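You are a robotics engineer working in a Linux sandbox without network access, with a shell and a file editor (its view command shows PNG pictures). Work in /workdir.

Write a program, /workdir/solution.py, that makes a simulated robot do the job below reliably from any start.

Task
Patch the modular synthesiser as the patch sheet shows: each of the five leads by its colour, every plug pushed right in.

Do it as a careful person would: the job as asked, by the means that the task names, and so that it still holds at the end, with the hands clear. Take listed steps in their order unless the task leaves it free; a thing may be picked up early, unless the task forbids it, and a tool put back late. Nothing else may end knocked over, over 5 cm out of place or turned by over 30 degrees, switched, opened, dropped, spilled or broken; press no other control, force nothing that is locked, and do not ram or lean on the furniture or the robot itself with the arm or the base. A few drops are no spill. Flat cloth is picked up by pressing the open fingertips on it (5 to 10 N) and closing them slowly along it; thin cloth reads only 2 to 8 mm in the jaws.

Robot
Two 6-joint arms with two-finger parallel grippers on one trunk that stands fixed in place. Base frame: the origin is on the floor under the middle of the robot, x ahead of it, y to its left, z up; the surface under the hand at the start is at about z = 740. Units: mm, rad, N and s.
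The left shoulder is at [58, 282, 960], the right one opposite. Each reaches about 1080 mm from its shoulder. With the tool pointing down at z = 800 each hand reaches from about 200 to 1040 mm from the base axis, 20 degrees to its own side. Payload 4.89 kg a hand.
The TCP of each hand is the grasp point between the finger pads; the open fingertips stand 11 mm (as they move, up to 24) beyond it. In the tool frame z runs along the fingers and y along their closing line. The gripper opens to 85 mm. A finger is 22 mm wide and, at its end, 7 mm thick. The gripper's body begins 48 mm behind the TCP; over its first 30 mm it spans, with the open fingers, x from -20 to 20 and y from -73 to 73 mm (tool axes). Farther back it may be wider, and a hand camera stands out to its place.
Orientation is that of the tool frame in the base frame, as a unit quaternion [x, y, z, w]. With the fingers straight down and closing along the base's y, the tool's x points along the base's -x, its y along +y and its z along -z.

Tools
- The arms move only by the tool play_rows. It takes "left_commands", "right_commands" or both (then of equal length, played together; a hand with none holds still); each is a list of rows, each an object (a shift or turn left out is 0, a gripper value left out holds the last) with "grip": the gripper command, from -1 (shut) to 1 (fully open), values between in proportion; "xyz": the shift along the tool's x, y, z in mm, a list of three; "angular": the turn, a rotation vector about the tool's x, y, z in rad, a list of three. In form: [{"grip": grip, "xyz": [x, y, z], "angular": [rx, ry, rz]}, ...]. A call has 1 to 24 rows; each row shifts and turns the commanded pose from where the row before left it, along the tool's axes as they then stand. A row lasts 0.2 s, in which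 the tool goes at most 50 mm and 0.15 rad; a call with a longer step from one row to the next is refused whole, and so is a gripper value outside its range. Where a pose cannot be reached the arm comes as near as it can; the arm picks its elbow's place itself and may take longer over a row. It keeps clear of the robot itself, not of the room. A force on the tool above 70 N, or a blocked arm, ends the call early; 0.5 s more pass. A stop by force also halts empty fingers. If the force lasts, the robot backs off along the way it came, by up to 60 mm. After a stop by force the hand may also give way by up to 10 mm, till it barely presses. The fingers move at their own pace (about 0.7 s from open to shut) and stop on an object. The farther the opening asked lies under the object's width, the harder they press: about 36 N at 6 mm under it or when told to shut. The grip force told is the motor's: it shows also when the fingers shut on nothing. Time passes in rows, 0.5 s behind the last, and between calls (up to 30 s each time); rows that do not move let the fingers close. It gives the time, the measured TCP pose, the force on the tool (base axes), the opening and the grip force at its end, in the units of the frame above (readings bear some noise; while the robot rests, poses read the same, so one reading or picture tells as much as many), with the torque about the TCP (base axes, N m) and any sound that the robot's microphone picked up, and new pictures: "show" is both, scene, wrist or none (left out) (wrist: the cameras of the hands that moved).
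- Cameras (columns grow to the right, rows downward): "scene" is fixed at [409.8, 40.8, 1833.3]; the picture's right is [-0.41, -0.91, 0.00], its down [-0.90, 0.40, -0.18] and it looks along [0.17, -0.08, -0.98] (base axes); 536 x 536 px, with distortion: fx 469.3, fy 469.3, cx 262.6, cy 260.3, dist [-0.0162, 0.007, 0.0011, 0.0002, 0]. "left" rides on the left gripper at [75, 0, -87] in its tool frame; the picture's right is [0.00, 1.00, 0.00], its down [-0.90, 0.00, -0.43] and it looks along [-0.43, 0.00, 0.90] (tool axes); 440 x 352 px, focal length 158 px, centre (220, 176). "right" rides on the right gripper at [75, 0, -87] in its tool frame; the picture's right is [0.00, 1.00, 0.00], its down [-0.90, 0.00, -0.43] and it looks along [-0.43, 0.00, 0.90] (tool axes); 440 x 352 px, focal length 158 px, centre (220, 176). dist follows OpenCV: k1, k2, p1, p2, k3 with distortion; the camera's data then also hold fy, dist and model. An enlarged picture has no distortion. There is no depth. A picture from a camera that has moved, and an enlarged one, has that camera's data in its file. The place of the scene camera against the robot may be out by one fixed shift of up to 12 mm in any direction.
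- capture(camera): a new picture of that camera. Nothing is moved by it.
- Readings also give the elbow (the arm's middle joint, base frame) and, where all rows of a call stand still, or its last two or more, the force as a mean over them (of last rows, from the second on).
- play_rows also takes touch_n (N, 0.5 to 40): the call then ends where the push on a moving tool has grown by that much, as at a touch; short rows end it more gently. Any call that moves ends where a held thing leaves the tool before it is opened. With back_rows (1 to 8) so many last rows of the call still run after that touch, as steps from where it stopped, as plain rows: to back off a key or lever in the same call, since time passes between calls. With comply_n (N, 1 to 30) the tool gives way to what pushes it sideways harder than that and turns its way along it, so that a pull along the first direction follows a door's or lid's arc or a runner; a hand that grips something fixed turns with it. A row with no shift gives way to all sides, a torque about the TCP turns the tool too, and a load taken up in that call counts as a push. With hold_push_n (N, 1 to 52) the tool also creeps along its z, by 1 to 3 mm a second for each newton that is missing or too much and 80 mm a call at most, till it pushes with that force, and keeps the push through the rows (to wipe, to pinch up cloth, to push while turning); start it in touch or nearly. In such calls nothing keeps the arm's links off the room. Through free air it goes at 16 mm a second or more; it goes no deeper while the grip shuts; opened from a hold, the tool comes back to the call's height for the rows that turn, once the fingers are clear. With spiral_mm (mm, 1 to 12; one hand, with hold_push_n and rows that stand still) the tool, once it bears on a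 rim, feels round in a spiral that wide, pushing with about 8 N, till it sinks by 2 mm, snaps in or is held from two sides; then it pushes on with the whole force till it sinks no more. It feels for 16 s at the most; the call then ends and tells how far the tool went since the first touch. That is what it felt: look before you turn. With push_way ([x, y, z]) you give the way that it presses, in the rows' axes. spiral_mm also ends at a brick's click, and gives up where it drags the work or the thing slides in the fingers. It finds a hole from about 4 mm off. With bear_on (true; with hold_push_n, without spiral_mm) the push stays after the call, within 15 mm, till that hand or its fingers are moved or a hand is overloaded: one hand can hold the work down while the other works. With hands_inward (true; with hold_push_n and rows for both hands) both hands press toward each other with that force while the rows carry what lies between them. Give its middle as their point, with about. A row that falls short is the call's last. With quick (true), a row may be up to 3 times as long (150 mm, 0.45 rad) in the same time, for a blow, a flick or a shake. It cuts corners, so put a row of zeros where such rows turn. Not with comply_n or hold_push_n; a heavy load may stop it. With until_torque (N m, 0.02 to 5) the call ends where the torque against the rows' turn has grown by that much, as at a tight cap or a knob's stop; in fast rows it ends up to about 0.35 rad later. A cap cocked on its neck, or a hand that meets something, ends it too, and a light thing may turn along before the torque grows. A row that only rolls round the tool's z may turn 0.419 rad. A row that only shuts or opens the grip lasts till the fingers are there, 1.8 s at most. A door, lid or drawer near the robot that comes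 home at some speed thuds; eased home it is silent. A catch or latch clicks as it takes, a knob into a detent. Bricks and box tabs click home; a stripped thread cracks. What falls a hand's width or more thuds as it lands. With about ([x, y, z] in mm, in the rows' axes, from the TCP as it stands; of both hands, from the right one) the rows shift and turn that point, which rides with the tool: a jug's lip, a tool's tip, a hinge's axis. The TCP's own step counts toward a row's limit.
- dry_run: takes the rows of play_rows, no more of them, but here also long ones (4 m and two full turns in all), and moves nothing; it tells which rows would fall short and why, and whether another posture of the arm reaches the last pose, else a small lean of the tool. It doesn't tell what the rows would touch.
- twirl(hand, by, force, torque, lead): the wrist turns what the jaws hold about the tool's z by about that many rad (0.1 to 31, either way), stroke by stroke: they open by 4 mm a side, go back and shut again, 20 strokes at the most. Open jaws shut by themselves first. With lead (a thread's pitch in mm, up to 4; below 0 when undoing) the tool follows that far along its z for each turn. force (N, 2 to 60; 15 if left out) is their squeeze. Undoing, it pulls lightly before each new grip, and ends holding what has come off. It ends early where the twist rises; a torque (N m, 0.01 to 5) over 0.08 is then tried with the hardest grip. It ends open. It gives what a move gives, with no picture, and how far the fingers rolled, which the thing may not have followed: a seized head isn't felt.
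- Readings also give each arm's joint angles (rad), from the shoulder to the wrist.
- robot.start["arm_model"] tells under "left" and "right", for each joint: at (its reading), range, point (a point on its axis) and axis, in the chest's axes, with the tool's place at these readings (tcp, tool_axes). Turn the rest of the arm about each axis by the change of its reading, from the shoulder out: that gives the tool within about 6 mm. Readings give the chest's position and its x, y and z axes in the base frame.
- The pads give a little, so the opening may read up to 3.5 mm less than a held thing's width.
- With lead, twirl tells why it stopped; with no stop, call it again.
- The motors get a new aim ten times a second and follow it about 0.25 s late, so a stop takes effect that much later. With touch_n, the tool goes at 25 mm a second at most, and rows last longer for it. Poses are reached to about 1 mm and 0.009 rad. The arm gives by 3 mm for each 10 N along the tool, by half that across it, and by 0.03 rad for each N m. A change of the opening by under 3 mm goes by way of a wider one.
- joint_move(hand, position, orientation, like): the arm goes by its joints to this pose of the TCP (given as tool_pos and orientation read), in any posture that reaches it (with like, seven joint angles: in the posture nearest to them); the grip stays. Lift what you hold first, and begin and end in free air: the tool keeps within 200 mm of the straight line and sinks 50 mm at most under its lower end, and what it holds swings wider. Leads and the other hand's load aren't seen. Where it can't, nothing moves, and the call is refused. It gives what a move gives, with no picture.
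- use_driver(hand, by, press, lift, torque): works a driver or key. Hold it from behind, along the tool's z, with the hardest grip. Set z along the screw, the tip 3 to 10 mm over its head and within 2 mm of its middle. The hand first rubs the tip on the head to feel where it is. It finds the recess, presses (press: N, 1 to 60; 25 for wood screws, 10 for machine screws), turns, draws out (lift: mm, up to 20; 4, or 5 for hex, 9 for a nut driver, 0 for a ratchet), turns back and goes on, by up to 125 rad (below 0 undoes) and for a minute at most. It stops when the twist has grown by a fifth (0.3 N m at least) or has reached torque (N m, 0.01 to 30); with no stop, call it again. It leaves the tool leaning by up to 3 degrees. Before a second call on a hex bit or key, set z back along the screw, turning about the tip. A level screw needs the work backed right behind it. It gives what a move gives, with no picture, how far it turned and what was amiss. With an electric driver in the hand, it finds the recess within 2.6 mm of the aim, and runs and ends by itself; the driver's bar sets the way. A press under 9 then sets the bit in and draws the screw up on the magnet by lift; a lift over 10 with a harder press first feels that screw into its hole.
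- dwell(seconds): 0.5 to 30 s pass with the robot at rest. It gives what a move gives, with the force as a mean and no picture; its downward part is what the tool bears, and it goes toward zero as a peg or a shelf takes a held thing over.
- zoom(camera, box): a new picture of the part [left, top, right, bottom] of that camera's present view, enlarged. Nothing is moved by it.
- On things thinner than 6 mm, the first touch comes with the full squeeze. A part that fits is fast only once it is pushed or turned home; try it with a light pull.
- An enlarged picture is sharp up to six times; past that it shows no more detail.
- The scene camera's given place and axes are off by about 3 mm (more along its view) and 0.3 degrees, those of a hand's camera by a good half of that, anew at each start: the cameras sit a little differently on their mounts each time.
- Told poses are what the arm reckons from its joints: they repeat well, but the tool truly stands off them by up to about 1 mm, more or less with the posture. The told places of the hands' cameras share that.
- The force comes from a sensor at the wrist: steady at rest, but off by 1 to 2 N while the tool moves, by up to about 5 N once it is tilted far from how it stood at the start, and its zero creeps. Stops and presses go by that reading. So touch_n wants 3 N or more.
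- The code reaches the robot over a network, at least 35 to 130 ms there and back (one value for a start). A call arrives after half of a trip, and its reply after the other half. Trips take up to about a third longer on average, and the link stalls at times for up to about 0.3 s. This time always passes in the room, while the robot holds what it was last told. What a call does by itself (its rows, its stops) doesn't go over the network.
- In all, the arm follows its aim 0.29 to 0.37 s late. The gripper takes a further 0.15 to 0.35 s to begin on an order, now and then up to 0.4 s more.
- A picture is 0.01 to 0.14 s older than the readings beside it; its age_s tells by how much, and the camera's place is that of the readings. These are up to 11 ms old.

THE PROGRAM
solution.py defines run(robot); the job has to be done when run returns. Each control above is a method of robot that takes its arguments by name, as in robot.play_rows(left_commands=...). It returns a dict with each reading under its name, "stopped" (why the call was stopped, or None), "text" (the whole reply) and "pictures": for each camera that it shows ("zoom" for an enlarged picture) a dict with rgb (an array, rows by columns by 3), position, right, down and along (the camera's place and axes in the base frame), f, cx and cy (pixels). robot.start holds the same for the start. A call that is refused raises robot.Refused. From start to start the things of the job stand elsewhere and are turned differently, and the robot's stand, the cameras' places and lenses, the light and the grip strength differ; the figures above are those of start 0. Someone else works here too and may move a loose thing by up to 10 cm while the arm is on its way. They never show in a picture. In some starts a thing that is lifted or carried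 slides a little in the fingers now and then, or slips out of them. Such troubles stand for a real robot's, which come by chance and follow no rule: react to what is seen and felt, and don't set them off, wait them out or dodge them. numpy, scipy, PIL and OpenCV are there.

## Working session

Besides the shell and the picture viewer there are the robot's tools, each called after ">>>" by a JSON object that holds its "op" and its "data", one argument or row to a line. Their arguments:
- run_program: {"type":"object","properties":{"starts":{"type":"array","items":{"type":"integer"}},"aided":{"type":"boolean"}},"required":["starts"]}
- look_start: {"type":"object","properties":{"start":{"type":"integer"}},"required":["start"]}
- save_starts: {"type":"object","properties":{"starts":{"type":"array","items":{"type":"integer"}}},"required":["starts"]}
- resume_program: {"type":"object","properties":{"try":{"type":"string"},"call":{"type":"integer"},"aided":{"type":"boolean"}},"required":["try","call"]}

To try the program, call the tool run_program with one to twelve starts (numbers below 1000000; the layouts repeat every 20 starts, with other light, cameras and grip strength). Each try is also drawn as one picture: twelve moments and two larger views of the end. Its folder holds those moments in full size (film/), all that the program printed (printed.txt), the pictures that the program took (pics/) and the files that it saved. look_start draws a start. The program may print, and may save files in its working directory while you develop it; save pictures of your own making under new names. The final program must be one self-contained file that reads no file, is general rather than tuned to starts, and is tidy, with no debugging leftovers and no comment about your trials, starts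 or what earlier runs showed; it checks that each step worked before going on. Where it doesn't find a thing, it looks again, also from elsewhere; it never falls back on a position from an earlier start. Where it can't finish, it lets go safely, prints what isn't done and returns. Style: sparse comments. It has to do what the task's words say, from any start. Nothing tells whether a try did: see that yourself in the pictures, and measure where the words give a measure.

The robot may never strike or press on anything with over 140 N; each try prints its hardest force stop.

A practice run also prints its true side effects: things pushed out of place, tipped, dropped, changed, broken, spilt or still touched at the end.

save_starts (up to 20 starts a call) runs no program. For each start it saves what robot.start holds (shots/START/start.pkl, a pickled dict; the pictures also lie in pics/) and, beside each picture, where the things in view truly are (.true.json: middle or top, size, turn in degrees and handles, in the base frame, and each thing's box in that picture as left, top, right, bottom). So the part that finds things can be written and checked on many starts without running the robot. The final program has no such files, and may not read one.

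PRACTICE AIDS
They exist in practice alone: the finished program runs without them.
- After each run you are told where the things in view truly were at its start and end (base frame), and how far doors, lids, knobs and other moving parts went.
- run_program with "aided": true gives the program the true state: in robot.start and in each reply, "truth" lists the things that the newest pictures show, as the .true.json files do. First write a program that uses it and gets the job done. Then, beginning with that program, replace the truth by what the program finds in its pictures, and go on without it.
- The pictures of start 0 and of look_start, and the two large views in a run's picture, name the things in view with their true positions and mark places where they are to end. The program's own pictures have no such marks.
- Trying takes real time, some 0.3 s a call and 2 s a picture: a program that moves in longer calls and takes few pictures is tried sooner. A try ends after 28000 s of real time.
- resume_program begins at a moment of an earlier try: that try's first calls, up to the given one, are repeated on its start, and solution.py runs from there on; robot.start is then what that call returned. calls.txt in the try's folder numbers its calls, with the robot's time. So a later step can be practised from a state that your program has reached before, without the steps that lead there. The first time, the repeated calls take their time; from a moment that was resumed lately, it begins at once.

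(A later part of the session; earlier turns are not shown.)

```bash
cd /workdir && cat src/y_job.py
```

```text
# ---------------------------------------------------------------- the job

def tool_for(spot):
    """The pose in which the fingertips touch the desk at this spot."""
    return tool_at(Frame.level(*spot.origin[:2], DESK, spot.yaw).out(-FINGERTIP), spot.yaw)


def grip_spot(plug):
    return plug @ Frame.level(GRIP_SPOT, 0, 0, 0)


class Job:
    def __init__(self, robot):
        self.arm, self.idle = Arm(robot, "left"), Arm(robot, "right")
        self.panel = self.sheet = None
        self.patch = {}
        self.seated = set()
        self.inspected = self.panel_moved = False
        self.refuge = None  # where what the hand holds can be put down
        self.laid = {}
        self.tried = []
        self.setbacks = dict.fromkeys(COLOURS, 0)
        plug = Frame.level(0, 0, DESK + BODY_RADIUS, 0)
        self.grip = plug.inverse() @ tool_for(grip_spot(plug))

    @property
    def solids(self):
        return [Solid(self.panel, -14, 112, 390, 144), Solid(self.sheet, 0, 195, SHEET_WIDTH, 265, SHEET_LEAN)]

    def facing(self, x, y, z, lean=LEAN):
        """A pose of the tool, given in the panel's frame."""
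        return tool_at(self.panel.out([x, y, z]), self.panel.yaw, lean)

    def at_jack(self, jack, back, aside=0.0, up=0.0):
        """The pose of the tool with its plug that far from being seated."""
        return self.panel @ Frame.level(*(JACKS[jack] + [-back, aside, up]), 0) @ self.grip

    def travel(self, goal, **options):
        """Goes to a pose, over the top where the straight way isn't free."""
        arm = self.arm
        for height in (0, 140, 240, 340):
            ends = [end.shifted(UP * max(DESK + height - end.origin[2], 0)) for end in (arm.aim, goal)]
            if all(arm.clearance(pose, self.solids) > 12 for pose in arm.steps(*ends, 30)):
                break
        arm.move(*ends, goal, **options)

    def swap_arms(self):
        self.travel(self.arm.rest)
        self.arm, self.idle = self.idle, self.arm

    # ------------------------------------------------------------ looking

    def find_panel(self):
        arm = self.arm
        for x, y, z in ((430, 40, 330), (360, 140 * arm.side, 400), (480, -60 * arm.side, 340)):
            arm.move(arm.aim.shifted(UP * max(DESK + 300 - arm.aim.origin[2], 0)),
                     tool_at([x, y, DESK + z], 0), gap=85, settle=1)
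            picture = arm.look_at([x + 230, y, DESK + 70], 1.3)
            panel, match = find_pattern(picture, picture.lightness, panel_pattern(), np.arange(450, 900, 10),
                                        np.arange(-280, 360, 8), np.arange(-28, 29, 4) * DEG)
            keep("wide", picture.rgb, picture=picture)  #D
            log("panel", panel.out([50, 0, 0]).round(1), round(panel.yaw / DEG, 1), round(match, 2), truth_of("modular"))  #D
            if match < 0.7:
                continue
            views = []
            for y in (90, -90):
                arm.move(tool_at(panel.out([-110, y, 180]), panel.yaw), settle=1)
                picture = arm.look_at(panel.out([0, y, JACK_HEIGHT]), 3)
                views.append((picture, find_holes(picture, panel, set(range(12)) - self.seated, 10)))
            if sum(len(holes) for _, holes in views) >= 2:
                self.panel = fit_panel(views, panel, [5, 5, 1, DEG])
                self.panel_moved = False
                return
        raise Trouble("the synthesiser was not found")

    def read_sheet(self):
        arm = self.arm
        for x, y, z in ((-30, 0, 400), (-60, 90, 430), (-60, -90, 430), (-130, 0, 460)):
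            arm.move(self.facing(x, y, z, 40 * DEG), settle=1)
            picture = arm.look_at(self.panel.out([250, y, 190]), 1.4)
            near = self.panel.out([110, 0, 0])
            sheet, match = find_pattern(picture, np.log(picture.rgb[..., 2] + 8), sheet_pattern(),
                                        near[0] + np.arange(-40, 240, 8), near[1] + np.arange(-280, 280, 8),
                                        np.arange(-24, 25, 4) * DEG)
            log("sheet", sheet.origin.round(), round(sheet.yaw / DEG, 1), round(match, 2))  #D
            if match < 0.55:
                continue
            picture = arm.look_at(sheet.out(on_sheet(SHEET_WIDTH / 2, 85)), 2.0)
            keep("sheet", picture.rgb, picture=picture, sheet=sheet)  #D
            try:
                self.patch, self.sheet = read_patch(picture, sheet), sheet
                return
            except Trouble:
                continue
        raise Trouble("the patch sheet could not be read")

    def survey(self):
        """A plan of the working arm's side of the desk and the middle; from elsewhere after a setback."""
        arm = self.arm
        x, y = ((-35, 270), (0, 330), (-60, 220))[sum(self.setbacks.values()) % 3]
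        self.travel(self.facing(x, y * arm.side, 480, 0), gap=85, settle=1)
        sides = sorted([-230 * arm.side, 560 * arm.side])
        return Plan(arm, self.panel, self.solids, (-400, sides[0]), (310, sides[1]))

    def survey_round(self, place):
        x, y, _ = self.panel.into(place)
        self.travel(self.facing(x + 50, y, 280, 0), gap=85, settle=1)
        return Plan(self.arm, self.panel, self.solids, (x - 110, y - 150), (x + 130, y + 150))

    def inspect(self):
        """Looks which jacks have their plug; gives those whose plug stands out, and how far."""
        arm = self.arm
        colours = {jack: colour for colour, jacks in self.patch.items() for jack in jacks}
        depths = {}
        for jacks in np.array_split(sorted(colours), 2):
            y = JACKS[jacks, 1].mean()
            self.travel(self.facing(-30, y, 190, 10 * DEG), gap=85, settle=1)
            picture = arm.look_at(self.panel.out([-20, y, JACK_HEIGHT]), 3)
            keep("final", picture.rgb, picture=picture, panel=self.panel)  #D
            for jack in jacks.tolist():
                depth = plug_depth(picture, self.panel @ Frame.level(*JACKS[jack], 0), colours[jack])
                if depth is not None:
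                    depths[jack] = depth
        log("inspect", {k: round(float(v), 1) for k, v in depths.items()})  #D
        self.seated = set(depths)
        home = np.clip(np.median([0, *depths.values()]), -1, 2)
        return {jack: home - depth for jack, depth in depths.items() if home - depth > 1.6}

    # ------------------------------------------------------------ picking up

    def holds(self, arm, plan, spots, radius):
        """Those spots that the arm can grip, as (merit, spot)."""
        options = []
        for spot in spots:
            tool = tool_for(spot)
            room = plan.finger_room(spot, radius)
            clearance = arm.clearance(tool, self.solids)
            tries = sum(np.hypot(*(spot.origin - place)[:2]) < 12 for place in self.tried)
            if radius > 3: log("  hold", arm.name, spot.origin.round(), "room", room, "clear", round(clearance), "turn", round(arm.wrist_turn(tool) / DEG), arm.reaches(tool), tries)  #D
            if room > radius + 12 and clearance > 6 and tries < 2 and arm.reaches(tool):
                merit = room / 15 + min(clearance, 40) / 25 - abs(arm.wrist_turn(tool)) / 3 - 3 * tries
                options.append((merit, spot))
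        return options

    def plug_holds(self, arm, plan, colour):
        return self.holds(arm, plan, [grip_spot(plug) for plug in plan.plugs(colour)], BODY_RADIUS)

    def cable_holds(self, arm, plan, colour):
        strands = plan.strands(colour)
        spots = [strand @ Frame.level(0, 0, 0, turn) for strand in strands for turn in (0, np.pi)]
        return self.holds(arm, plan, spots, CABLE_RADIUS) if len(strands) > 20 else []

    def close_on(self, radius):
        self.arm.set_gap(0)
        self.check_held(radius)

    def check_held(self, radius=BODY_RADIUS):
        if not 2 * radius - 2.5 < self.arm.gap < 2 * radius + 1.5:
            raise Trouble(f"the grip is lost, the fingers stand at {self.arm.gap} mm")

    def pick_up(self, spot, radius):
        arm = self.arm
        tool = tool_for(spot)
        arm.move(tool.shifted(UP * 22), gap=2 * radius + 7)
        if arm.feel(tool.shifted(UP * 6), step=5.5, touch_n=6):
            arm.feel(tool.shifted(UP * -6), step=1.5, touch_n=4)
        log("touch height", round(arm.pose.origin[2] - tool.origin[2], 1))  #D
        if arm.pose.origin[2] - tool.origin[2] > 2.8:
            arm.move(arm.aim.shifted(UP * 70))
            raise Trouble("something lies under the fingers")
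        self.refuge = tool
        self.close_on(radius)
        if radius > 3: self.inhand("h0")  #D
        arm.move(arm.aim.shifted(UP * 70), step=25)
        self.check_held(radius)
        self.tried.pop()

    def take_plug(self, colour, spot):
        arm = self.arm
        self.tried.append(spot.origin)
        self.travel(tool_for(spot).shifted(UP * 70), gap=40, settle=1)
        picture = arm.look_at(spot.origin, 4.5)
        view = spot.origin - picture.eye.origin
        strength = strengths_on_desk(picture, np.linalg.norm(view))[..., COLOURS.index(colour)].copy()
        plug = spot @ Frame.level(-GRIP_SPOT, 0, 0, 0)
        keep("close", picture.rgb, picture=picture, plug=plug, colour=colour)  #D
        plug, contrast = refine_plug(lambda points: picture.sample(points, strength), view, plug, [1.5, 0.6, 0.15])
        log("close", colour, plug.out([-10, 0, 0]).round(1), round(plug.yaw / DEG, 1), contrast.round(2), truth_of(colour + " patch plug"))  #D
        if contrast[[0, 1, 3]].min() < 0.25:
            raise Trouble(f"the {colour} plug is not where it was seen")
        self.pick_up(grip_spot(plug), BODY_RADIUS)

    def inhand(self, name):  #D
        plug = self.arm.pose @ self.grip.inverse()  #D
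        picture = self.arm.look_at(plug.out([-12, 0, 0]), 6)  #D
        keep(name, picture.rgb, picture=picture, plug=plug, tool=self.arm.pose, panel=self.panel)  #D
        log("inhand", name, [(plug.into(c).round(1) + [10, 0, 0], (round(y - plug.yaw / DEG) + 90) % 180 - 90, t) for c, y, t in truth_of("patch plug") if np.linalg.norm(plug.into(c) + [10, 0, 0]) < 20])  #D

    def take_cable(self, spot):
        self.tried.append(spot.origin)
        self.travel(tool_for(spot).shifted(UP * 70), gap=20)
        self.pick_up(spot, CABLE_RADIUS)

    def take_seated(self, jack, back=0.0):
        """Grips the plug that is in this jack."""
        arm = self.arm
        tool = self.at_jack(jack, back)
        self.travel(tool @ Frame.level(0, 0, -70, 0), gap=2 * BODY_RADIUS + 8)
        arm.move(tool @ Frame.level(0, 0, -20, 0), step=25)
        if not arm.feel(tool, step=4, touch_n=6):
            self.let_go()
            raise Trouble("something is in the fingers' way")
        arm.set_gap(0)

    def let_go(self):
        arm = self.arm
        self.refuge = None
        arm.set_gap(min(arm.gap + 8, 85))
        arm.move(arm.aim @ Frame.level(0, 0, -70, 0), step=24)

    def put_down(self):
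        """Sets what the hand holds back on the desk."""
        arm = self.arm
        if self.refuge is None:
            return
        try:
            if arm.gap > 1.5 and np.linalg.norm(arm.pose.origin - self.refuge.origin) > 10:
                self.travel(self.refuge.shifted(UP * 70), step=28)
                arm.feel(self.refuge.shifted(UP * 3), step=5, touch_n=6)
        finally:
            self.let_go()

    # ------------------------------------------------------------ laying leads out

    def hoist(self, top, radius):
        """Lifts the held lead until it hangs free, and brings it to the top pose."""
        arm = self.arm
        x, y, _ = self.panel.into(arm.aim.origin)
        for part in (0.0, 0.3, 0.6, 1.0):
            out = self.facing(np.clip(x - 60, -220, -40), y, 450)
            out = out.shifted(part * (top.origin - out.origin))
            if arm.reaches(out):
                break
        arm.move(arm.aim.shifted(UP * 110), out, step=35)
        self.check_held(radius)
        arm.move(top, step=30, settle=2)

    def lay_out(self, plan, colour, jack, other):
        """Lays the free plug of the held lead on bare desk, within the lead's length of the jack."""
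        arm = self.arm
        free = plan.free_radius(colour)
        options = []
        for x, aside in grid(np.arange(-300, -180, 20), np.arange(-260, 261, 20)).reshape(-1, 2):
            way, y = np.sign(aside), JACKS[jack, 1] + aside
            path = [self.facing(x + HANG_BEHIND, y, 450),
                    self.facing(x + HANG_BEHIND, y - way * 200, HANG_BELOW - 190),
                    self.facing(-250, y - way * 200, -FINGERTIP[2])]
            if abs(aside) >= 140 and np.hypot(x, aside) < 350 and all(map(arm.reaches, path)):
                place = self.panel.out([x, y - way * 30, 0])
                merit = (min(plan.sample(free, place[None])[0], 70) + 25 * (way == np.sign(jack - other))
                         - abs(x + 250) / 8 - abs(abs(aside) - 220) / 8)
                options.append((merit, place, *path))
        if not options:
            raise Trouble(f"no place for the {colour} lead is in reach")
        _, self.laid[colour], top, low, refuge = best_of(options)
        self.hoist(top, BODY_RADIUS)
        self.refuge = refuge
        arm.move(top.shifted(UP * (HANG_BELOW - 450)), low, step=22)
        log("lay", round(_), self.laid[colour].round())  #D
        self.check_held()

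    def lay_clear(self, plan, colour):
        """Lays a lead that is held by its cable out in the open."""
        arm = self.arm
        free = plan.free_radius(colour)
        options = []
        for x, y in grid(np.arange(-320, -140, 20), np.arange(60, 340, 20) * arm.side).reshape(-1, 2):
            top, low = self.facing(x, y, 450), self.facing(x, y - 340 * arm.side, 36)
            if arm.reaches(top) and arm.reaches(low):
                room = plan.sample(free, np.linspace(top.origin, low.origin, 12))
                options.append((room.clip(0, 100).mean() - abs(x + 240) / 20, top, low))
        if not options:
            raise Trouble(f"no place for the {colour} lead is in reach")
        _, top, low = best_of(options)
        self.hoist(top, CABLE_RADIUS)
        arm.move(top.shifted(UP * -80), low, step=28)
        self.let_go()

    # ------------------------------------------------------------ plugging in

    def approach(self, jack):
        """Brings the held plug before the panel, and makes sure that the panel is still there."""
        arm = self.arm
        arm.move(self.at_jack(jack, 85, 0, 105), step=30, settle=1)
        self.check_held()
        picture = arm.look_at(self.panel.out([0, 0, JACK_HEIGHT]), 1.2)
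        place = np.array([[*self.panel.origin[:2], self.panel.yaw]])
        match = pattern_match(picture, picture.lightness, panel_pattern(80), place)[0]
        keep("front", picture.rgb, picture=picture, panel=self.panel)  #D
        log("front", round(match, 2))  #D
        if match < 0.45:
            self.panel_moved = True
            raise Trouble("the synthesiser has been moved")

    def sight_jack(self, jack):
        """Measures the jack from close by, looking past the held lead."""
        arm = self.arm
        for aside in (15, -15, 0):
            arm.move(self.at_jack(jack, 45, aside, 58), step=25, settle=1)
            self.check_held()
            picture = arm.look_at(self.panel.out(JACKS[jack]), 2.5)
            keep("jacks", picture.rgb, picture=picture, panel=self.panel, jack=jack, seated=self.seated)  #D
            holes = find_holes(picture, self.panel, set(range(12)) - self.seated, 7)
            if jack in holes:
                self.panel = fit_panel([(picture, holes)], self.panel, [2, 2, 0.3, 0.3 * DEG])
                return
        self.panel_moved = True
        raise Trouble(f"jack {jack + 1} was not seen")

    def push_home(self):
        """Pushes gently first, since the synthesiser stands loose; tells whether the plug snapped in."""
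        arm = self.arm
        for force in (13, 18):
            arm.press(self.panel.axes[:, 0], force)
            log("push", force, self.panel.into((arm.pose @ self.grip.inverse()).origin).round(1), arm.heard)  #D
            if "snap" in arm.heard:
                return True
        return False

    def plug_in(self, jack):
        arm = self.arm
        self.approach(jack)
        for _ in range(2):
            self.sight_jack(jack)
            self.inhand("h1")  #D
            arm.move(self.at_jack(jack, PIN + 8, 0, 8), self.at_jack(jack, PIN + 5), step=20, settle=1)
            arm.heard = ""
            arm.feel(self.at_jack(jack, -3), step=2, touch_n=7)
            short = -self.panel.into((arm.pose @ self.grip.inverse()).origin)[0]
            log("touched", jack, round(short, 1), arm.heard)  #D
            if short > 6 and "snap" not in arm.heard:
                arm.press(self.panel.axes[:, 0], 12, spiral_mm=5)
            if self.push_home():
                self.let_go()
                if "pop" in arm.heard:
                    raise Trouble("the plug came out again")
                self.seated.add(jack)
                return
            arm.move(arm.aim.shifted(self.panel.axes[:, 0] * -(PIN + 8)), step=6)
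        arm.move(self.at_jack(jack, 60, 0, 60), step=25)
        raise Trouble(f"the plug did not snap into jack {jack + 1}")

    def unplug(self, jack):
        self.take_seated(jack)
        self.refuge = self.facing(-250, JACKS[jack, 1], -FINGERTIP[2])
        self.arm.move(self.at_jack(jack, PIN + 16), step=5)
        self.check_held()
        self.seated.discard(jack)

    # ------------------------------------------------------------ the steps

    def reaches_jack(self, arm, jack):
        return arm.reaches(self.at_jack(jack, -5)) and arm.reaches(self.at_jack(jack, 85, 0, 105))

    def use_arm_for(self, jack):
        if not self.reaches_jack(self.arm, jack):
            self.swap_arms()

    def choose_lead(self, colours):
        """The lead that is easiest to get: its colour, the plan, whether by a plug, and the spot."""
        for across in (130, 130, 230, 230):
            arm, plan, options = self.arm, self.survey(), []
            for colour in colours:
                burden = 3 * (plan.lead(colour)[1] - 1) + self.setbacks[colour] / 2
                options += [(merit + 5 - burden, colour, True, spot) for merit, spot in self.plug_holds(arm, plan, colour)]
                options += [(merit - burden, colour, False, spot) for merit, spot in self.cable_holds(arm, plan, colour)]
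            options = [option for option in options
                       if self.panel.into(plan.middle(option[1]))[1] * arm.side > -across / 2]
            if options:
                _, colour, by_plug, spot = best_of(options)
                log("== begin", colour, by_plug, round(_, 1), spot.origin.round(), round(spot.yaw / DEG))  #D
                return colour, plan, by_plug, spot
            self.swap_arms()
        self.setbacks[min(colours, key=self.setbacks.get)] += 4
        raise Trouble("no lead that can be taken was seen")

    def begin_lead(self, colour, plan, by_plug, spot):
        if not by_plug:
            self.setbacks[colour] += 1
            self.take_cable(spot)
            self.lay_clear(plan, colour)
            return
        jacks = sorted(self.patch[colour],
                       key=lambda jack: (not self.reaches_jack(self.arm, jack), -jack * self.arm.side))
        self.take_plug(colour, spot)
        self.lay_out(plan, colour, *jacks)
        self.plug_in(jacks[0])

    def finish_lead(self, colour):
        """Plugs in the free end; where that cannot be taken, lays the lead out anew by its other end."""
        jack, first = sorted(self.patch[colour], key=self.seated.__contains__)
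        log("== finish", colour, jack)  #D
        self.use_arm_for(jack)
        for close in (True, False)[colour not in self.laid:]:
            plan = self.survey_round(self.laid[colour]) if close else self.survey()
            for arm in (self.arm, self.idle):
                holds = self.plug_holds(arm, plan, colour)
                if holds and self.reaches_jack(arm, jack):
                    if arm is self.idle:
                        self.swap_arms()
                    self.take_plug(colour, best_of(holds)[1])
                    self.plug_in(jack)
                    return
        log("== unplug", colour, first)  #D
        if not self.reaches_jack(self.arm, first):
            self.swap_arms()
            plan = self.survey()
        self.inspect()
        if first in self.seated and jack not in self.seated:
            self.setbacks[colour] += 1
            self.unplug(first)
            self.lay_out(plan, colour, first, jack)
            self.plug_in(first)

    def check_plugs(self):
        """Looks at all plugs, and pushes in those that stand out."""
        proud = self.inspect()
        for jack, back in proud.items():
            log("== push again", jack, back)  #D
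            self.use_arm_for(jack)
            self.take_seated(jack, back)
            self.arm.heard = ""
            self.push_home()
            self.let_go()
        self.inspected = not proud

    def open_colours(self):
        return [colour for colour in COLOURS if not self.seated.issuperset(self.patch.get(colour, [None]))]

    def step(self):
        """Does the next thing; False when nothing is left that could be done."""
        if self.panel_moved:
            self.find_panel()
            self.check_plugs()
        colours = [colour for colour in self.open_colours() if self.setbacks[colour] < 8]
        if not colours:
            if self.inspected:
                return False
            self.check_plugs()
            return True
        self.inspected = False
        begun = [colour for colour in colours if self.seated & set(self.patch[colour])]
        colour, *hold = begun[:1] or self.choose_lead(colours)
        try:
            if begun:
                self.finish_lead(colour)
            else:
                self.begin_lead(colour, *hold)
        except Trouble:
            self.setbacks[colour] += 1
            raise
        return True

    def work(self):
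        for arm in (self.idle, self.arm):
            arm.calibrate()
        self.idle.move(self.idle.rest)
        self.find_panel()
        self.read_sheet()
        for _ in range(45):
            try:
                self.put_down()
                if not self.step():
                    break
            except Trouble as trouble:
                log("!! TROUBLE", trouble)  #D
                print(f"Trying again: {trouble}.")
        self.survey()  #D
        log("END", self.open_colours(), [(t["name"][0], *(self.panel.into(t["centre"]) / [1, 30.5, 1] * [1, -1, 1] + [10, 5.5, -42]).round(1).tolist()) for t in _state["truth"] or [] if "plug" in t["name"]])  #D

    def withdraw(self):
        self.put_down()
        arm = self.arm
        arm.move(arm.aim.shifted(UP * max(DESK + 300 - arm.aim.origin[2], 0)), arm.rest)


def best_of(options):
    return max(options, key=lambda option: option[0])


def run(robot):
    job = Job(robot)
    for part in (job.work, job.withdraw):
        try:
            part()
        except (Trouble, robot.Refused) as trouble:
            log("!! STOP", trouble)  #D
            print(f"Stopped: {trouble}.")
    if job.open_colours():
        print(f"Not patched: {', '.join(job.open_colours())}.")
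    elif not job.inspected:
        print("Not every plug was seen to be right in.")
    else:
        print("All five leads are patched.")
```

```bash
cd /workdir && cat src/d_leads.py && cat src/z_dev.py && cat dev.py && cat lg.sh
```

```text
# ---------------------------------------------------------------- leads

def colour_strengths(ratio):
    """From colours relative to a grey ground: how much of each lead's colour there is, 0 to 1."""
    r, g, b = np.moveaxis(ratio, -1, 0)
    strengths = [(np.minimum(r, g) - b) / 1.0,
                 (g - np.maximum(r, b)) / 0.4,
                 (b - (r + g) / 2) / 0.7,
                 (r - g - np.maximum(g - b, 0)) / 0.8,
                 (ratio.min(-1) - 1) / 0.7]
    return np.clip(np.stack(strengths, -1), 0, 1).astype(np.float32)


def ground_colour(picture, distance):
    """The picture without the leads."""
    height, width = picture.rgb.shape[:2]
    shrink = min(distance / picture.f / 2.5, 1)
    small = cv2.resize(picture.rgb, None, fx=shrink, fy=shrink, interpolation=cv2.INTER_AREA)
    padded = np.pad(small.round().astype(np.uint8), ((10, 10), (10, 10), (0, 0)), "reflect")
    return cv2.resize(cv2.medianBlur(padded, 21)[10:-10, 10:-10].astype(np.float32), (width, height))


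def strengths_on_desk(picture, distance):
    return colour_strengths((picture.rgb + 4) / (ground_colour(picture, distance) + 4))


def plug_outline(view):
    """Points and normals of a plug's sides, front, shoulder and boot, as seen along view."""
    along = np.array([1.0, 0, 0])
    side = np.cross(view, along)
    side /= np.linalg.norm(side)
    ahead = np.cross(side, view / np.linalg.norm(view))
    over = np.cross(along, side)
    over *= 1 if over @ ahead >= 0 else -1

    def edge(places):
        points = [x * along + sign * y * side + z * over for x, y, z, _ in places for sign in (1, -1)]
        normals = [sign * np.cos(turn * DEG) * side + np.sin(turn * DEG) * ahead
                   for *_, turn in places for sign in (1, -1)]
        return np.array(points), np.array(normals)

    return [edge([(x, BODY_RADIUS, 0, 0) for x in np.linspace(2 - BODY, -2, 8)]),
            edge([(-0.2, y, np.sqrt(4.8 ** 2 - y ** 2), 80) for y in (2.0, 2.5, 3.0, 3.5)]),
            edge([(-BODY, y, -np.sqrt(4.8 ** 2 - y ** 2), -70) for y in (4.0, 4.4)]),
            edge([(-BODY - x, 3.5 - 0.075 * x, 0, 0) for x in (6, 8, 10)])]


def outline_contrast(sample, outline, frame, changes, band):
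    """For each change (x, y, yaw) of the frame: the step in colour across each part of the outline."""
    cos, sin = np.cos(changes[:, 2:]), np.sin(changes[:, 2:])
    contrasts = []
    for points, normals in outline:
        sides = []
        for x, y, z in ((points - band * normals).T, (points + band * normals).T):
            moved = np.stack([changes[:, :1] + cos * x - sin * y, changes[:, 1:2] + sin * x + cos * y, z + 0 * cos], -1)
            sides.append(np.nan_to_num(sample(frame.out(moved))).mean(1))
        contrasts.append(sides[0] - sides[1])
    return np.array(contrasts).T


def refine_plug(sample, view, plug, sizes):
    """Fits a level plug's frame to its outline; also gives the contrast of the outline's parts."""
    steps = np.arange(-4, 5)
    for size in sizes:
        changes = grid(steps, steps, steps * 2.5 * DEG).reshape(-1, 3) * size
        changes[:, 1] += changes[:, 2] * BODY / 2
        contrast = outline_contrast(sample, plug_outline(view @ plug.axes), plug, changes, 0.7 + 0.6 * sizes[-1] + 0.5 * size)
        best = (contrast @ [3, 2, 1, 1]).argmax()
        plug = plug @ Frame.level(*changes[best, :2], 0, changes[best, 2])
    return plug, contrast[best]


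def plug_depth(picture, seat, colour):
    """How far beyond its seat the plug of this colour stands; None if it isn't in the jack."""
    desk = picture.sample(seat.out(grid(np.arange(-55, -35, 2), np.arange(-30, 31, 2), [0])))
    ratio = (picture.rgb + 4) / (np.nanmedian(desk.reshape(-1, 3), 0) + 4)
    strength = colour_strengths(ratio)[..., COLOURS.index(colour)].copy()
    plug, contrast = refine_plug(lambda points: picture.sample(points, strength), seat.origin - picture.eye.origin,
                                 seat @ Frame.level(-4, 0, 0, 0), [2, 0.7, 0.2])
    depth, aside, _ = seat.into(plug.origin)
    return depth if contrast[[0, 3]].min() > 0.35 and abs(aside) < 3 and depth > 2 - PIN else None


class Plan:
    """Part of the desk as a hand sees it from above, at 1 mm a cell."""

    def __init__(self, arm, panel, solids, low, high):
        self.frame = Frame([*panel.out([*low, 0])[:2], DESK + BODY_RADIUS - 1], panel.axes)
        shape = np.subtract(high, low).astype(int)
        points = self.frame.out(grid(np.arange(shape[0]), np.arange(shape[1]), [0])[:, :, 0])
        eye = arm.pose.out(arm.mount.origin)
        height = eye[2] - DESK
        times = height / arm.lens.f / 0.72
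        tile = 2 * arm.lens.centre / times - 3
        pixels = arm.pixel_of(points)
        # The fingers take up the picture from a little under its middle.
        pixels = pixels.reshape(-1, 2).clip(2, arm.lens.centre * [2, 1.11] - 2)
        first, last = pixels.min(0), pixels.max(0)
        middles = [np.linspace(b - size / 2, a + size / 2, int(np.ceil((b - a + 0.1) / size)))
                   for a, b, size in zip(first, last, tile)]

        layers = np.full((*shape, 8), np.nan, np.float32)
        pictures = []  #D
        for middle in grid(*middles).reshape(-1, 2):
            picture = arm.enlarge(middle, times)
            pictures.append(picture)  #D
            seen = np.dstack([strengths_on_desk(picture, height), ground_colour(picture, height)])
            layers = np.where(np.isnan(layers), picture.sample(points, seen), layers)

        hidden = np.isnan(layers[..., 0]).astype(np.uint8)
        for solid in solids:
            corners = solid.corners()
            shadow = eye + (corners - eye) * (eye[2] - self.frame.origin[2]) / np.maximum(eye[2] - corners[:, 2:], 20)
            hull = cv2.convexHull(np.rint(self.frame.into(shadow)[:, 1::-1]).astype(np.int32))
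            cv2.fillConvexPoly(hidden, hull, 1)
            cv2.polylines(hidden, [hull], True, 1, 9)
        ground = np.log(np.nan_to_num(layers[..., 5:]) + 4)
        hue = ground[..., 0] - ground[..., 2]
        off_desk = (hidden == 0) & (np.abs(hue - np.median(hue[hidden == 0])) > 0.38)
        labels, _ = ndimage.label((hidden == 0) & ~ndimage.binary_dilation(off_desk, iterations=5))
        hidden = labels != np.bincount(labels[labels > 0], minlength=2)[1:].argmax() + 1
        self.strength = np.where(hidden[..., None], 0, layers[..., :5])
        self.hidden = hidden
        self.taken = (hidden | (ndimage.gaussian_filter(self.strength.max(2), 0.7) > 0.4)).astype(np.float32)
        self.rgb = np.full((*shape, 3), np.nan)  #D
        for p in pictures: self.rgb = np.where(np.isnan(self.rgb), p.sample(points), self.rgb)  #D
        keep("plan", self.rgb, pics=pictures, panel=panel, tool=arm.pose, low=low, high=high, solids=[s.frame for s in solids])  #D

    def sample(self, image, points, outside=0.0):
        cells = np.moveaxis(self.frame.into(points)[..., :2], -1, 0)
        return ndimage.map_coordinates(image, cells, order=1, cval=outside)

    def lead(self, colour):
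        """The cells that show this lead, and in how many pieces other leads cut it."""
        labels, _ = ndimage.label(self.strength[..., COLOURS.index(colour)] > 0.4, np.ones((3, 3)))
        sizes = [np.hypot(rows.stop - rows.start, columns.stop - columns.start)
                 for rows, columns in ndimage.find_objects(labels)]
        pieces = 1 + np.flatnonzero(np.array(sizes) > 36)
        return np.isin(labels, pieces), len(pieces)

    def middle(self, colour):
        return self.frame.out([*np.argwhere(self.lead(colour)[0]).mean(0), 0])

    def plugs(self, colour):
        strength = self.strength[..., COLOURS.index(colour)]
        cells = np.argwhere(ndimage.distance_transform_edt(self.lead(colour)[0]) > 3.9)
        yaws = np.tile(np.arange(0, 360, 6) * DEG, len(cells))
        middles = np.repeat(cells, 60, 0)
        changes = np.c_[middles + np.c_[np.cos(yaws), np.sin(yaws)] * BODY / 2, yaws]

        def sample(points):
            return self.sample(strength, points)

        contrast = outline_contrast(sample, plug_outline(-UP), self.frame, changes, 2.0)
        scores = np.where(contrast[:, [0, 1, 3]].min(1) > 0.3, contrast @ [3, 2, 1, 1] / 7, 0)
        found = []
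        while len(found) < 2 and scores.max(initial=0) > 0.62:
            best = scores.argmax()
            plug = self.frame @ Frame.level(*changes[best, :2], 1, changes[best, 2])
            found.append(refine_plug(sample, -UP, plug, [0.4])[0])
            log("plug", colour, found[-1].out([-10, 0, 0]).round(1), round(found[-1].yaw / DEG), contrast[best].round(2))  #D
            x, y, _ = plug.into(self.frame.out(np.pad(middles, ((0, 0), (0, 1))))).T
            scores[(np.abs(x + BODY / 2) < BODY) & (np.abs(y) < BODY_RADIUS + 1)] = 0
        return found

    def strands(self, colour):
        """Frames along the lead's cable, x along it."""
        cells, _ = self.lead(colour)
        strength = self.strength[..., COLOURS.index(colour)]
        xx, xy, yy = (ndimage.gaussian_filter(strength, 2.5, order=order) for order in ((2, 0), (1, 1), (0, 2)))
        thick = ndimage.binary_dilation(ndimage.distance_transform_edt(cells) > 3.9, iterations=14)
        ridge = np.where(cells & ~thick, -xx - yy, 0)
        found = []
        while ridge.max() > 0.04:
            x, y = np.unravel_index(ridge.argmax(), ridge.shape)
            yaw = np.arctan2(2 * xy[x, y], xx[x, y] - yy[x, y]) / 2
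            found.append(self.frame @ Frame.level(x, y, 0, yaw))
            ridge[max(x - 5, 0):x + 6, max(y - 5, 0):y + 6] = 0
        return found

    def finger_room(self, spot, radius):
        """How far to both sides of a gripping spot the desk is bare."""
        offsets = np.arange(radius + 3.5, 30.0)
        cells = grid(np.arange(-2 - radius, 2 + 2.7 * radius), offsets, [0])[:, :, 0]
        taken = sum(self.sample(self.taken, spot.out(cells * [1, sign, 1]), 1.0).sum(0) for sign in (1, -1))
        return offsets[taken > 1].min(initial=offsets[-1])

    def free_radius(self, colour):
        """For each cell, the distance to anything but this lead."""
        own = ndimage.binary_dilation(self.strength[..., COLOURS.index(colour)] > 0.25, iterations=3)
        return ndimage.distance_transform_edt(~self.hidden & ((self.taken == 0) | own))


class Solid:
    """A block on the desk whose front may lean back."""

    def __init__(self, frame, front, back, width, height, lean=0.0):
        self.frame, self.front, self.back = frame, front, back
        self.width, self.height, self.lean = width, height, lean

    def corners(self):
        top = self.front + self.height * np.tan(self.lean)
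        profile = [(self.front, 0), (self.back, 0), (top, self.height), (self.back, self.height)]
        return self.frame.out([(x, side * self.width / 2, z) for x, z in profile for side in (1, -1)])

    def distance(self, points):
        x, y, z = self.frame.into(points).T
        before = (self.front - x) * np.cos(self.lean) + z * np.sin(self.lean)
        gaps = [np.maximum(before, x - self.back), np.abs(y) - self.width / 2, z - self.height]
        return np.linalg.norm(np.maximum(gaps, 0), axis=0)


import pickle as _pk, time as _tm  #D
_state = {"n": 0, "truth": None, "t0": _tm.time(), "t": 0}  #D
np.set_printoptions(suppress=True, linewidth=200)  #D
def log(*a):  #D
    with open("log.txt", "a") as f: print(f"[{_state.get('calls', 0)} {_state['t']:.0f}s/{_tm.time() - _state['t0']:.0f}]", *a, file=f)  #D
def trace(arm, rows, options):  #D
    _state["t"] = arm.reply["time_s"]  #D
    log("  .", arm.name[0], len(rows), arm.pose.origin, round(arm.pose.yaw / DEG), "F", arm.force, "gap", arm.gap, {k: v for k, v in options.items() if k != "push_way"} or "", arm.reply.get("heard", ""), (arm.reply["stopped"] or "")[:130], [l for l in arm.reply["text"].splitlines() if "out of reach" in l] or "")  #D
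def keep(name, image=None, **data):  #D
    _state["n"] += 1  #D
    base = f"k{_state['n']:03d}_{name}"  #D
    def plain(v):  #D
        if isinstance(v, Picture): return {"rgb": v.rgb.astype(np.uint8), "position": v.eye.origin, "right": v.eye.axes[:, 0], "down": v.eye.axes[:, 1], "along": v.eye.axes[:, 2], "f": v.f, "cx": v.centre[0], "cy": v.centre[1]}  #D
        if isinstance(v, Frame): return ("frame", v.origin, v.axes)  #D
        if isinstance(v, (list, tuple)): return [plain(x) for x in v]  #D
        return v  #D
    _pk.dump({**{k: plain(v) for k, v in data.items()}, "truth": _state["truth"]}, open(base + ".pkl", "wb"))  #D
    if image is not None: cv2.imwrite(base + ".jpg", np.nan_to_num(image)[::-1, ::-1, ::-1].clip(0, 255).astype(np.uint8))  #D
    log("keep", base)  #D
class _Spy:  #D
    Refused = property(lambda self: self._r.Refused)  #D
    def __init__(self, robot): self._r = robot; self.start = robot.start; _state["truth"] = robot.start.get("truth")  #D
    def __getattr__(self, name):  #D
        def call(**kw):  #D
            _state["calls"] = _state.get("calls", 0) + 1  #D
            r = getattr(self._r, name)(**kw)  #D
            if r.get("truth"): _state["truth"] = r["truth"]  #D
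            return r  #D
        return call  #D
def truth_of(name):  #D
    return [(t["centre"], t.get("yaw", 90) - 90, t.get("tilt")) for t in _state["truth"] or [] if name in t["name"]]  #D
_run = run  #D
def run(robot): _run(_Spy(robot))  #D
import pickle,glob,sys,os,time
src=''.join(open(f).read() for f in sorted(glob.glob('/workdir/src/*.py')) if 'z_dev' not in f)
exec(compile(src,'src','exec'))
np.set_printoptions(suppress=True, linewidth=200)
VERB=[False]
def log(*a):
    if VERB[0]: print(*a)
KEPT=[]
def keep(name,image=None,**k): KEPT.append((name,image))
def truth_of(n): return []
I3=Frame(np.zeros(3),np.eye(3))
def _un(v):
    if isinstance(v,dict) and 'rgb' in v: return Picture(v,I3)
    if isinstance(v,tuple) and len(v)==3 and isinstance(v[0],str) and v[0]=='frame': return Frame(v[1],v[2])
    if isinstance(v,list): return [_un(x) for x in v]
    return v
def load(f):
    f=sorted(glob.glob(f))[0]
    return {k:_un(v) for k,v in pickle.load(open(f,'rb')).items()}
def u8(im,g=1): 
    im=np.nan_to_num(np.asarray(im,float))
    if im.ndim==2: im=np.dstack([im]*3)
    return np.ascontiguousarray((im*g).clip(0,255).astype(np.uint8)[::-1,::-1,::-1])
def show(ims,cols=3,out='/workdir/tmp/m.png',scale=1):
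    h=max(i.shape[0] for i in ims); w=max(i.shape[1] for i in ims)
    ims=[np.pad(i,((0,h-i.shape[0]+2),(0,w-i.shape[1]+2),(0,0))) for i in ims]
    while len(ims)%cols: ims.append(0*ims[0])
    m=np.vstack([np.hstack(ims[i:i+cols]) for i in range(0,len(ims),cols)])
    if scale!=1: m=cv2.resize(m,None,fx=scale,fy=scale,interpolation=cv2.INTER_AREA)
    cv2.imwrite(out,m)
class FakeArm(Arm):
    def __init__(s,tool,pics,name='right'):
        st=pickle.load(open('/workdir/shots/0/start.pkl','rb'))
        class R: start=st
        Arm.__init__(s,R,name); s._tool=tool; s.pics=pics; s.aim=tool
    pose=property(lambda s: s._tool if hasattr(s,'_tool') else Arm.pose.fget(s))
    def enlarge(s,pixel,times):
        p=s.pics[0]; s.pics=s.pics[1:]+[p]; return p
def plan_of(f,name='right'):
    d=load(f); solids=[Solid(d['solids'][0],-14,112,390,144),Solid(d['solids'][1],0,195,420,265,SHEET_LEAN)]
    return Plan(FakeArm(d['tool'],d['pics'],name),d['panel'],solids,d['low'],d['high']),d
#!/bin/bash
# usage: lg.sh run pattern
grep -E "$2" runs/$1/log.txt | sed -e 's/array//g' -e 's/s\/[0-9]*\]/]/' -e 's/  */ /g' -e 's/\.0\b//g' | sed -e "s/stopped in row \([0-9]*\) ([a-z]* hand): the force on the tool changed.*/TOUCH r\1/" | cut -c1-${3:-150}
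```

```bash
cd /workdir && cat src/c_panel.py && ls runs | tail -20 && ls runs/011_start5 | head -80
```

```text
# ---------------------------------------------------------------- panel and sheet

def panel_pattern(top=150):
    """Points of the front, up to that height, and whether they are light (1) or dark (-1)."""
    points, shades = [], []
    for module in range(6):
        shade = -1 if module % 2 else 1
        middle = (2.5 - module) * MODULE
        spots = [(0, y, z, shade) for y in (-27, -14, 0, 14, 27) for z in (26, 71)]
        spots += [(0, y, z, shade) for y in (-27, 27) for z in (42, 116)]
        spots += [(0, y, z, shade) for y in (-10, 10) for z in (17, 138)]
        spots += [(x, y, z, -1) for y in (-10, 10) for x, z in ((0, 8), (6, 143))]
        points += [(x, middle + y, z) for x, y, z, _ in spots if z < top]
        shades += [shade for _, _, z, shade in spots if z < top]
    return np.array(points, float), np.array(shades, float)


def on_sheet(across, down):
    """A place on the sheet, in mm from its top left corner, in the sheet's frame."""
    rise = SHEET_LENGTH - np.asarray(down, float)
    return np.stack(np.broadcast_arrays(rise * np.sin(SHEET_LEAN), SHEET_WIDTH / 2 - across,
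                                        rise * np.cos(SHEET_LEAN)), -1)


def pattern_match(picture, image, pattern, places):
    points, shades = pattern
    cos, sin = np.cos(places[:, 2:]), np.sin(places[:, 2:])
    x = places[:, :1] + cos * points[:, 0] - sin * points[:, 1]
    y = places[:, 1:2] + sin * points[:, 0] + cos * points[:, 1]
    values = picture.sample(np.stack([x, y, DESK + points[:, 2] + 0 * x], -1), image)
    values = np.nan_to_num(values, nan=float(np.median(image)))
    values -= values.mean(1, keepdims=True)
    shades = (shades - shades.mean()) / shades.std()
    return (values * shades).mean(1) / np.sqrt(values.var(1) + 0.01)


def find_pattern(picture, image, pattern, xs, ys, yaws):
    """The frame on the desk where the pattern fits best, and how well it does."""
    rough = cv2.GaussianBlur(image, (0, 0), 1.5)
    places = grid(yaws, xs, ys)[..., [1, 2, 0]].reshape(len(yaws), -1, 3)
    scores = np.array([pattern_match(picture, rough, pattern, some) for some in places])
    best = places.reshape(-1, 3)[scores.argmax()]
    steps = np.arange(-4, 5)
    for size in (3.0, 1.0, 0.4):
        places = best + grid(steps, steps, steps * 0.3 * DEG).reshape(-1, 3) * size
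        scores = pattern_match(picture, rough, pattern, places)
        best = places[scores.argmax()]
    return Frame.level(best[0], best[1], DESK, best[2]), scores.max()


def find_holes(picture, panel, jacks, reach):
    """Where the holes of these jacks show, as points of the panel's plane."""
    scale, margin = 4, 7
    offsets = np.arange(-(reach + margin) * scale, (reach + margin) * scale + 1) / scale
    near = np.arange(-margin * scale, margin * scale + 1) / scale
    radius = np.hypot(*np.meshgrid(near, near))
    template = np.clip((radius - 1.7) / 1.0, 0, 1).astype(np.float32)
    ring = (radius < 6).astype(np.float32)
    found = {}
    for jack in jacks:
        patch = picture.sample(panel.out(JACKS[jack] + grid([0], offsets, offsets)[0]), picture.lightness)
        if np.isnan(patch).any():
            continue
        match = np.nan_to_num(cv2.matchTemplate(patch, template, cv2.TM_CCOEFF_NORMED, mask=ring), posinf=0)
        row, column = np.unravel_index(match.argmax(), match.shape)
        if match.max() < 0.75 or not (0 < row < len(match) - 1 and 0 < column < len(match) - 1):
            continue
        peak = [row + parabola_top(match[row - 1:row + 2, column]),
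                column + parabola_top(match[row, column - 1:column + 2])]
        found[jack] = panel.out(JACKS[jack] + np.r_[0, np.array(peak) / scale - reach])
    return found


def parabola_top(three):
    return (three[2] - three[0]) / max(2 * (2 * three[1] - three[0] - three[2]), 1e-9)


def fit_panel(views, panel, doubts):
    """The panel's frame that best explains the holes seen; doubts are those of x, y, z and yaw."""
    def moved(change):
        return panel @ Frame.level(*change * doubts)

    def errors(change):
        parts = [change]
        for picture, holes in views:
            seen = picture.eye.into(np.reshape(list(holes.values()), (-1, 3)))
            due = picture.eye.into(moved(change).out(JACKS[list(holes)]))
            parts.append((due[:, :2] - seen[:, :2] * due[:, 2:] / seen[:, 2:]).ravel() / 0.3)
        return np.concatenate(parts)

    result = least_squares(errors, np.zeros(4), loss="soft_l1")
    log("fit_panel", (result.x * doubts / [1, 1, 1, DEG]).round(2), "max", (0.3 * np.abs(result.fun[4:]).max(initial=0)).round(2), [sorted(h) for _, h in views])  #D
    return moved(result.x)


def sheet_pattern():
    """Points just inside (1) and outside (-1) the sheet's top and sides."""
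    across, down = np.linspace(10, SHEET_WIDTH - 10, 21), np.linspace(10, 190, 10)
    points, shades = [], []
    for inset in (2, 6, -2, -6):
        points += [on_sheet(across, inset), on_sheet(inset, down), on_sheet(SHEET_WIDTH - inset, down)]
        shades += [np.sign(inset)] * (len(across) + 2 * len(down))
    return np.vstack(points), np.array(shades, float)


def read_patch(picture, sheet):
    """The two jacks of each colour, from the row of dots drawn on the sheet."""
    cells = grid(np.arange(55, 125), np.arange(-8, SHEET_WIDTH + 8))
    strip = picture.sample(sheet.out(on_sheet(cells[..., 1], cells[..., 0])))
    if np.isnan(strip).any():
        raise Trouble("the patch sheet is not wholly in view")
    paper = ndimage.median_filter(np.percentile(strip, 65, axis=0), (41, 1))
    ratio = (strip / paper).astype(np.float32)
    tints = ndimage.gaussian_filter(colour_strengths(ratio)[..., :4], (2, 2, 0))
    dots = ndimage.gaussian_filter(np.clip(tints.max(2) * 3, 0, 1), 1.5)

    # The dots are evenly spaced, and are where the drawn leads end above.
    fits = grid(np.arange(18, 40), np.arange(-4, 5), np.arange(-8, 9), np.arange(32, 35, 0.25)).reshape(-1, 4)
    steps = np.arange(12) - 5.5
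    rows = np.rint(fits[:, :1] + fits[:, 1:2] * steps / 5.5).astype(int)
    columns = np.rint(SHEET_WIDTH / 2 + 8 + fits[:, 2:3] + fits[:, 3:] * steps).astype(int)
    best = (dots[rows, columns] - dots[rows - 9, columns]).sum(1).argmax()
    rows, columns = rows[best], columns[best]

    tint = tints[rows, columns]
    plain = tint.max(1) < 0.2
    patch = {colour: np.flatnonzero(~plain & (tint.argmax(1) == index)).tolist()
             for index, colour in enumerate(COLOURS[:4])}
    # A white lead differs from the paper by its brightness and by its outline under the dot.
    grey = ratio.mean(2)
    white = {jack: grey[row - 2:row + 3, column - 2:column + 3].mean()
             + 2 * grey[row + 9:row + 22, column - 10:column + 11].std(1).mean()
             for jack, (row, column) in enumerate(zip(rows, columns)) if plain[jack]}
    patch["white"] = sorted(sorted(white, key=white.get)[-2:])
    log("sheet", fits[best], tint.max(1).round(2), {k: round(float(v), 2) for k, v in white.items()}, patch)  #D
    if any(len(jacks) != 2 for jacks in patch.values()):
        raise Trouble("the patch sheet could not be read")
    return patch
006_start0
007_start10
007_start3
008_start0
008_start10
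008_start13
008_start3
009_start0
009_start14
009_start16
009_start3
009_start6
009_start8
010_start0
011_start1
011_start13
011_start3
011_start4
011_start5
011_start6
calls.txt
film
film.png
k001_wide.jpg
k001_wide.pkl
k002_sheet.jpg
k002_sheet.pkl
k003_plan.jpg
k003_plan.pkl
k004_close.jpg
k004_close.pkl
k005_h0.jpg
k005_h0.pkl
k006_front.jpg
k006_front.pkl
k007_jacks.jpg
k007_jacks.pkl
k008_h1.jpg
k008_h1.pkl
k009_plan.jpg
k009_plan.pkl
k010_close.jpg
k010_close.pkl
k011_h0.jpg
k011_h0.pkl
k012_front.jpg
k012_front.pkl
k013_jacks.jpg
k013_jacks.pkl
k014_h1.jpg
k014_h1.pkl
k015_plan.jpg
k015_plan.pkl
k016_plan.jpg
k016_plan.pkl
k017_plan.jpg
k017_plan.pkl
k018_close.jpg
k018_close.pkl
k019_h0.jpg
k019_h0.pkl
k020_front.jpg
k020_front.pkl
k021_jacks.jpg
k021_jacks.pkl
k022_h1.jpg
k022_h1.pkl
k023_plan.jpg
k023_plan.pkl
k024_plan.jpg
k024_plan.pkl
k025_final.jpg
k025_final.pkl
k026_final.jpg
k026_final.pkl
k027_front.jpg
k027_front.pkl
k028_jacks.jpg
k028_jacks.pkl
k029_h1.jpg
k029_h1.pkl
k030_plan.jpg
k030_plan.pkl
k031_close.jpg
k031_close.pkl
k032_h0.jpg
k032_h0.pkl
k033_front.jpg
k033_front.pkl
k034_jacks.jpg
k034_jacks.pkl
k035_h1.jpg
k035_h1.pkl
k036_plan.jpg
k036_plan.pkl
k037_plan.jpg
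k037_plan.pkl
k038_close.jpg
k038_close.pkl
k039_h0.jpg
```

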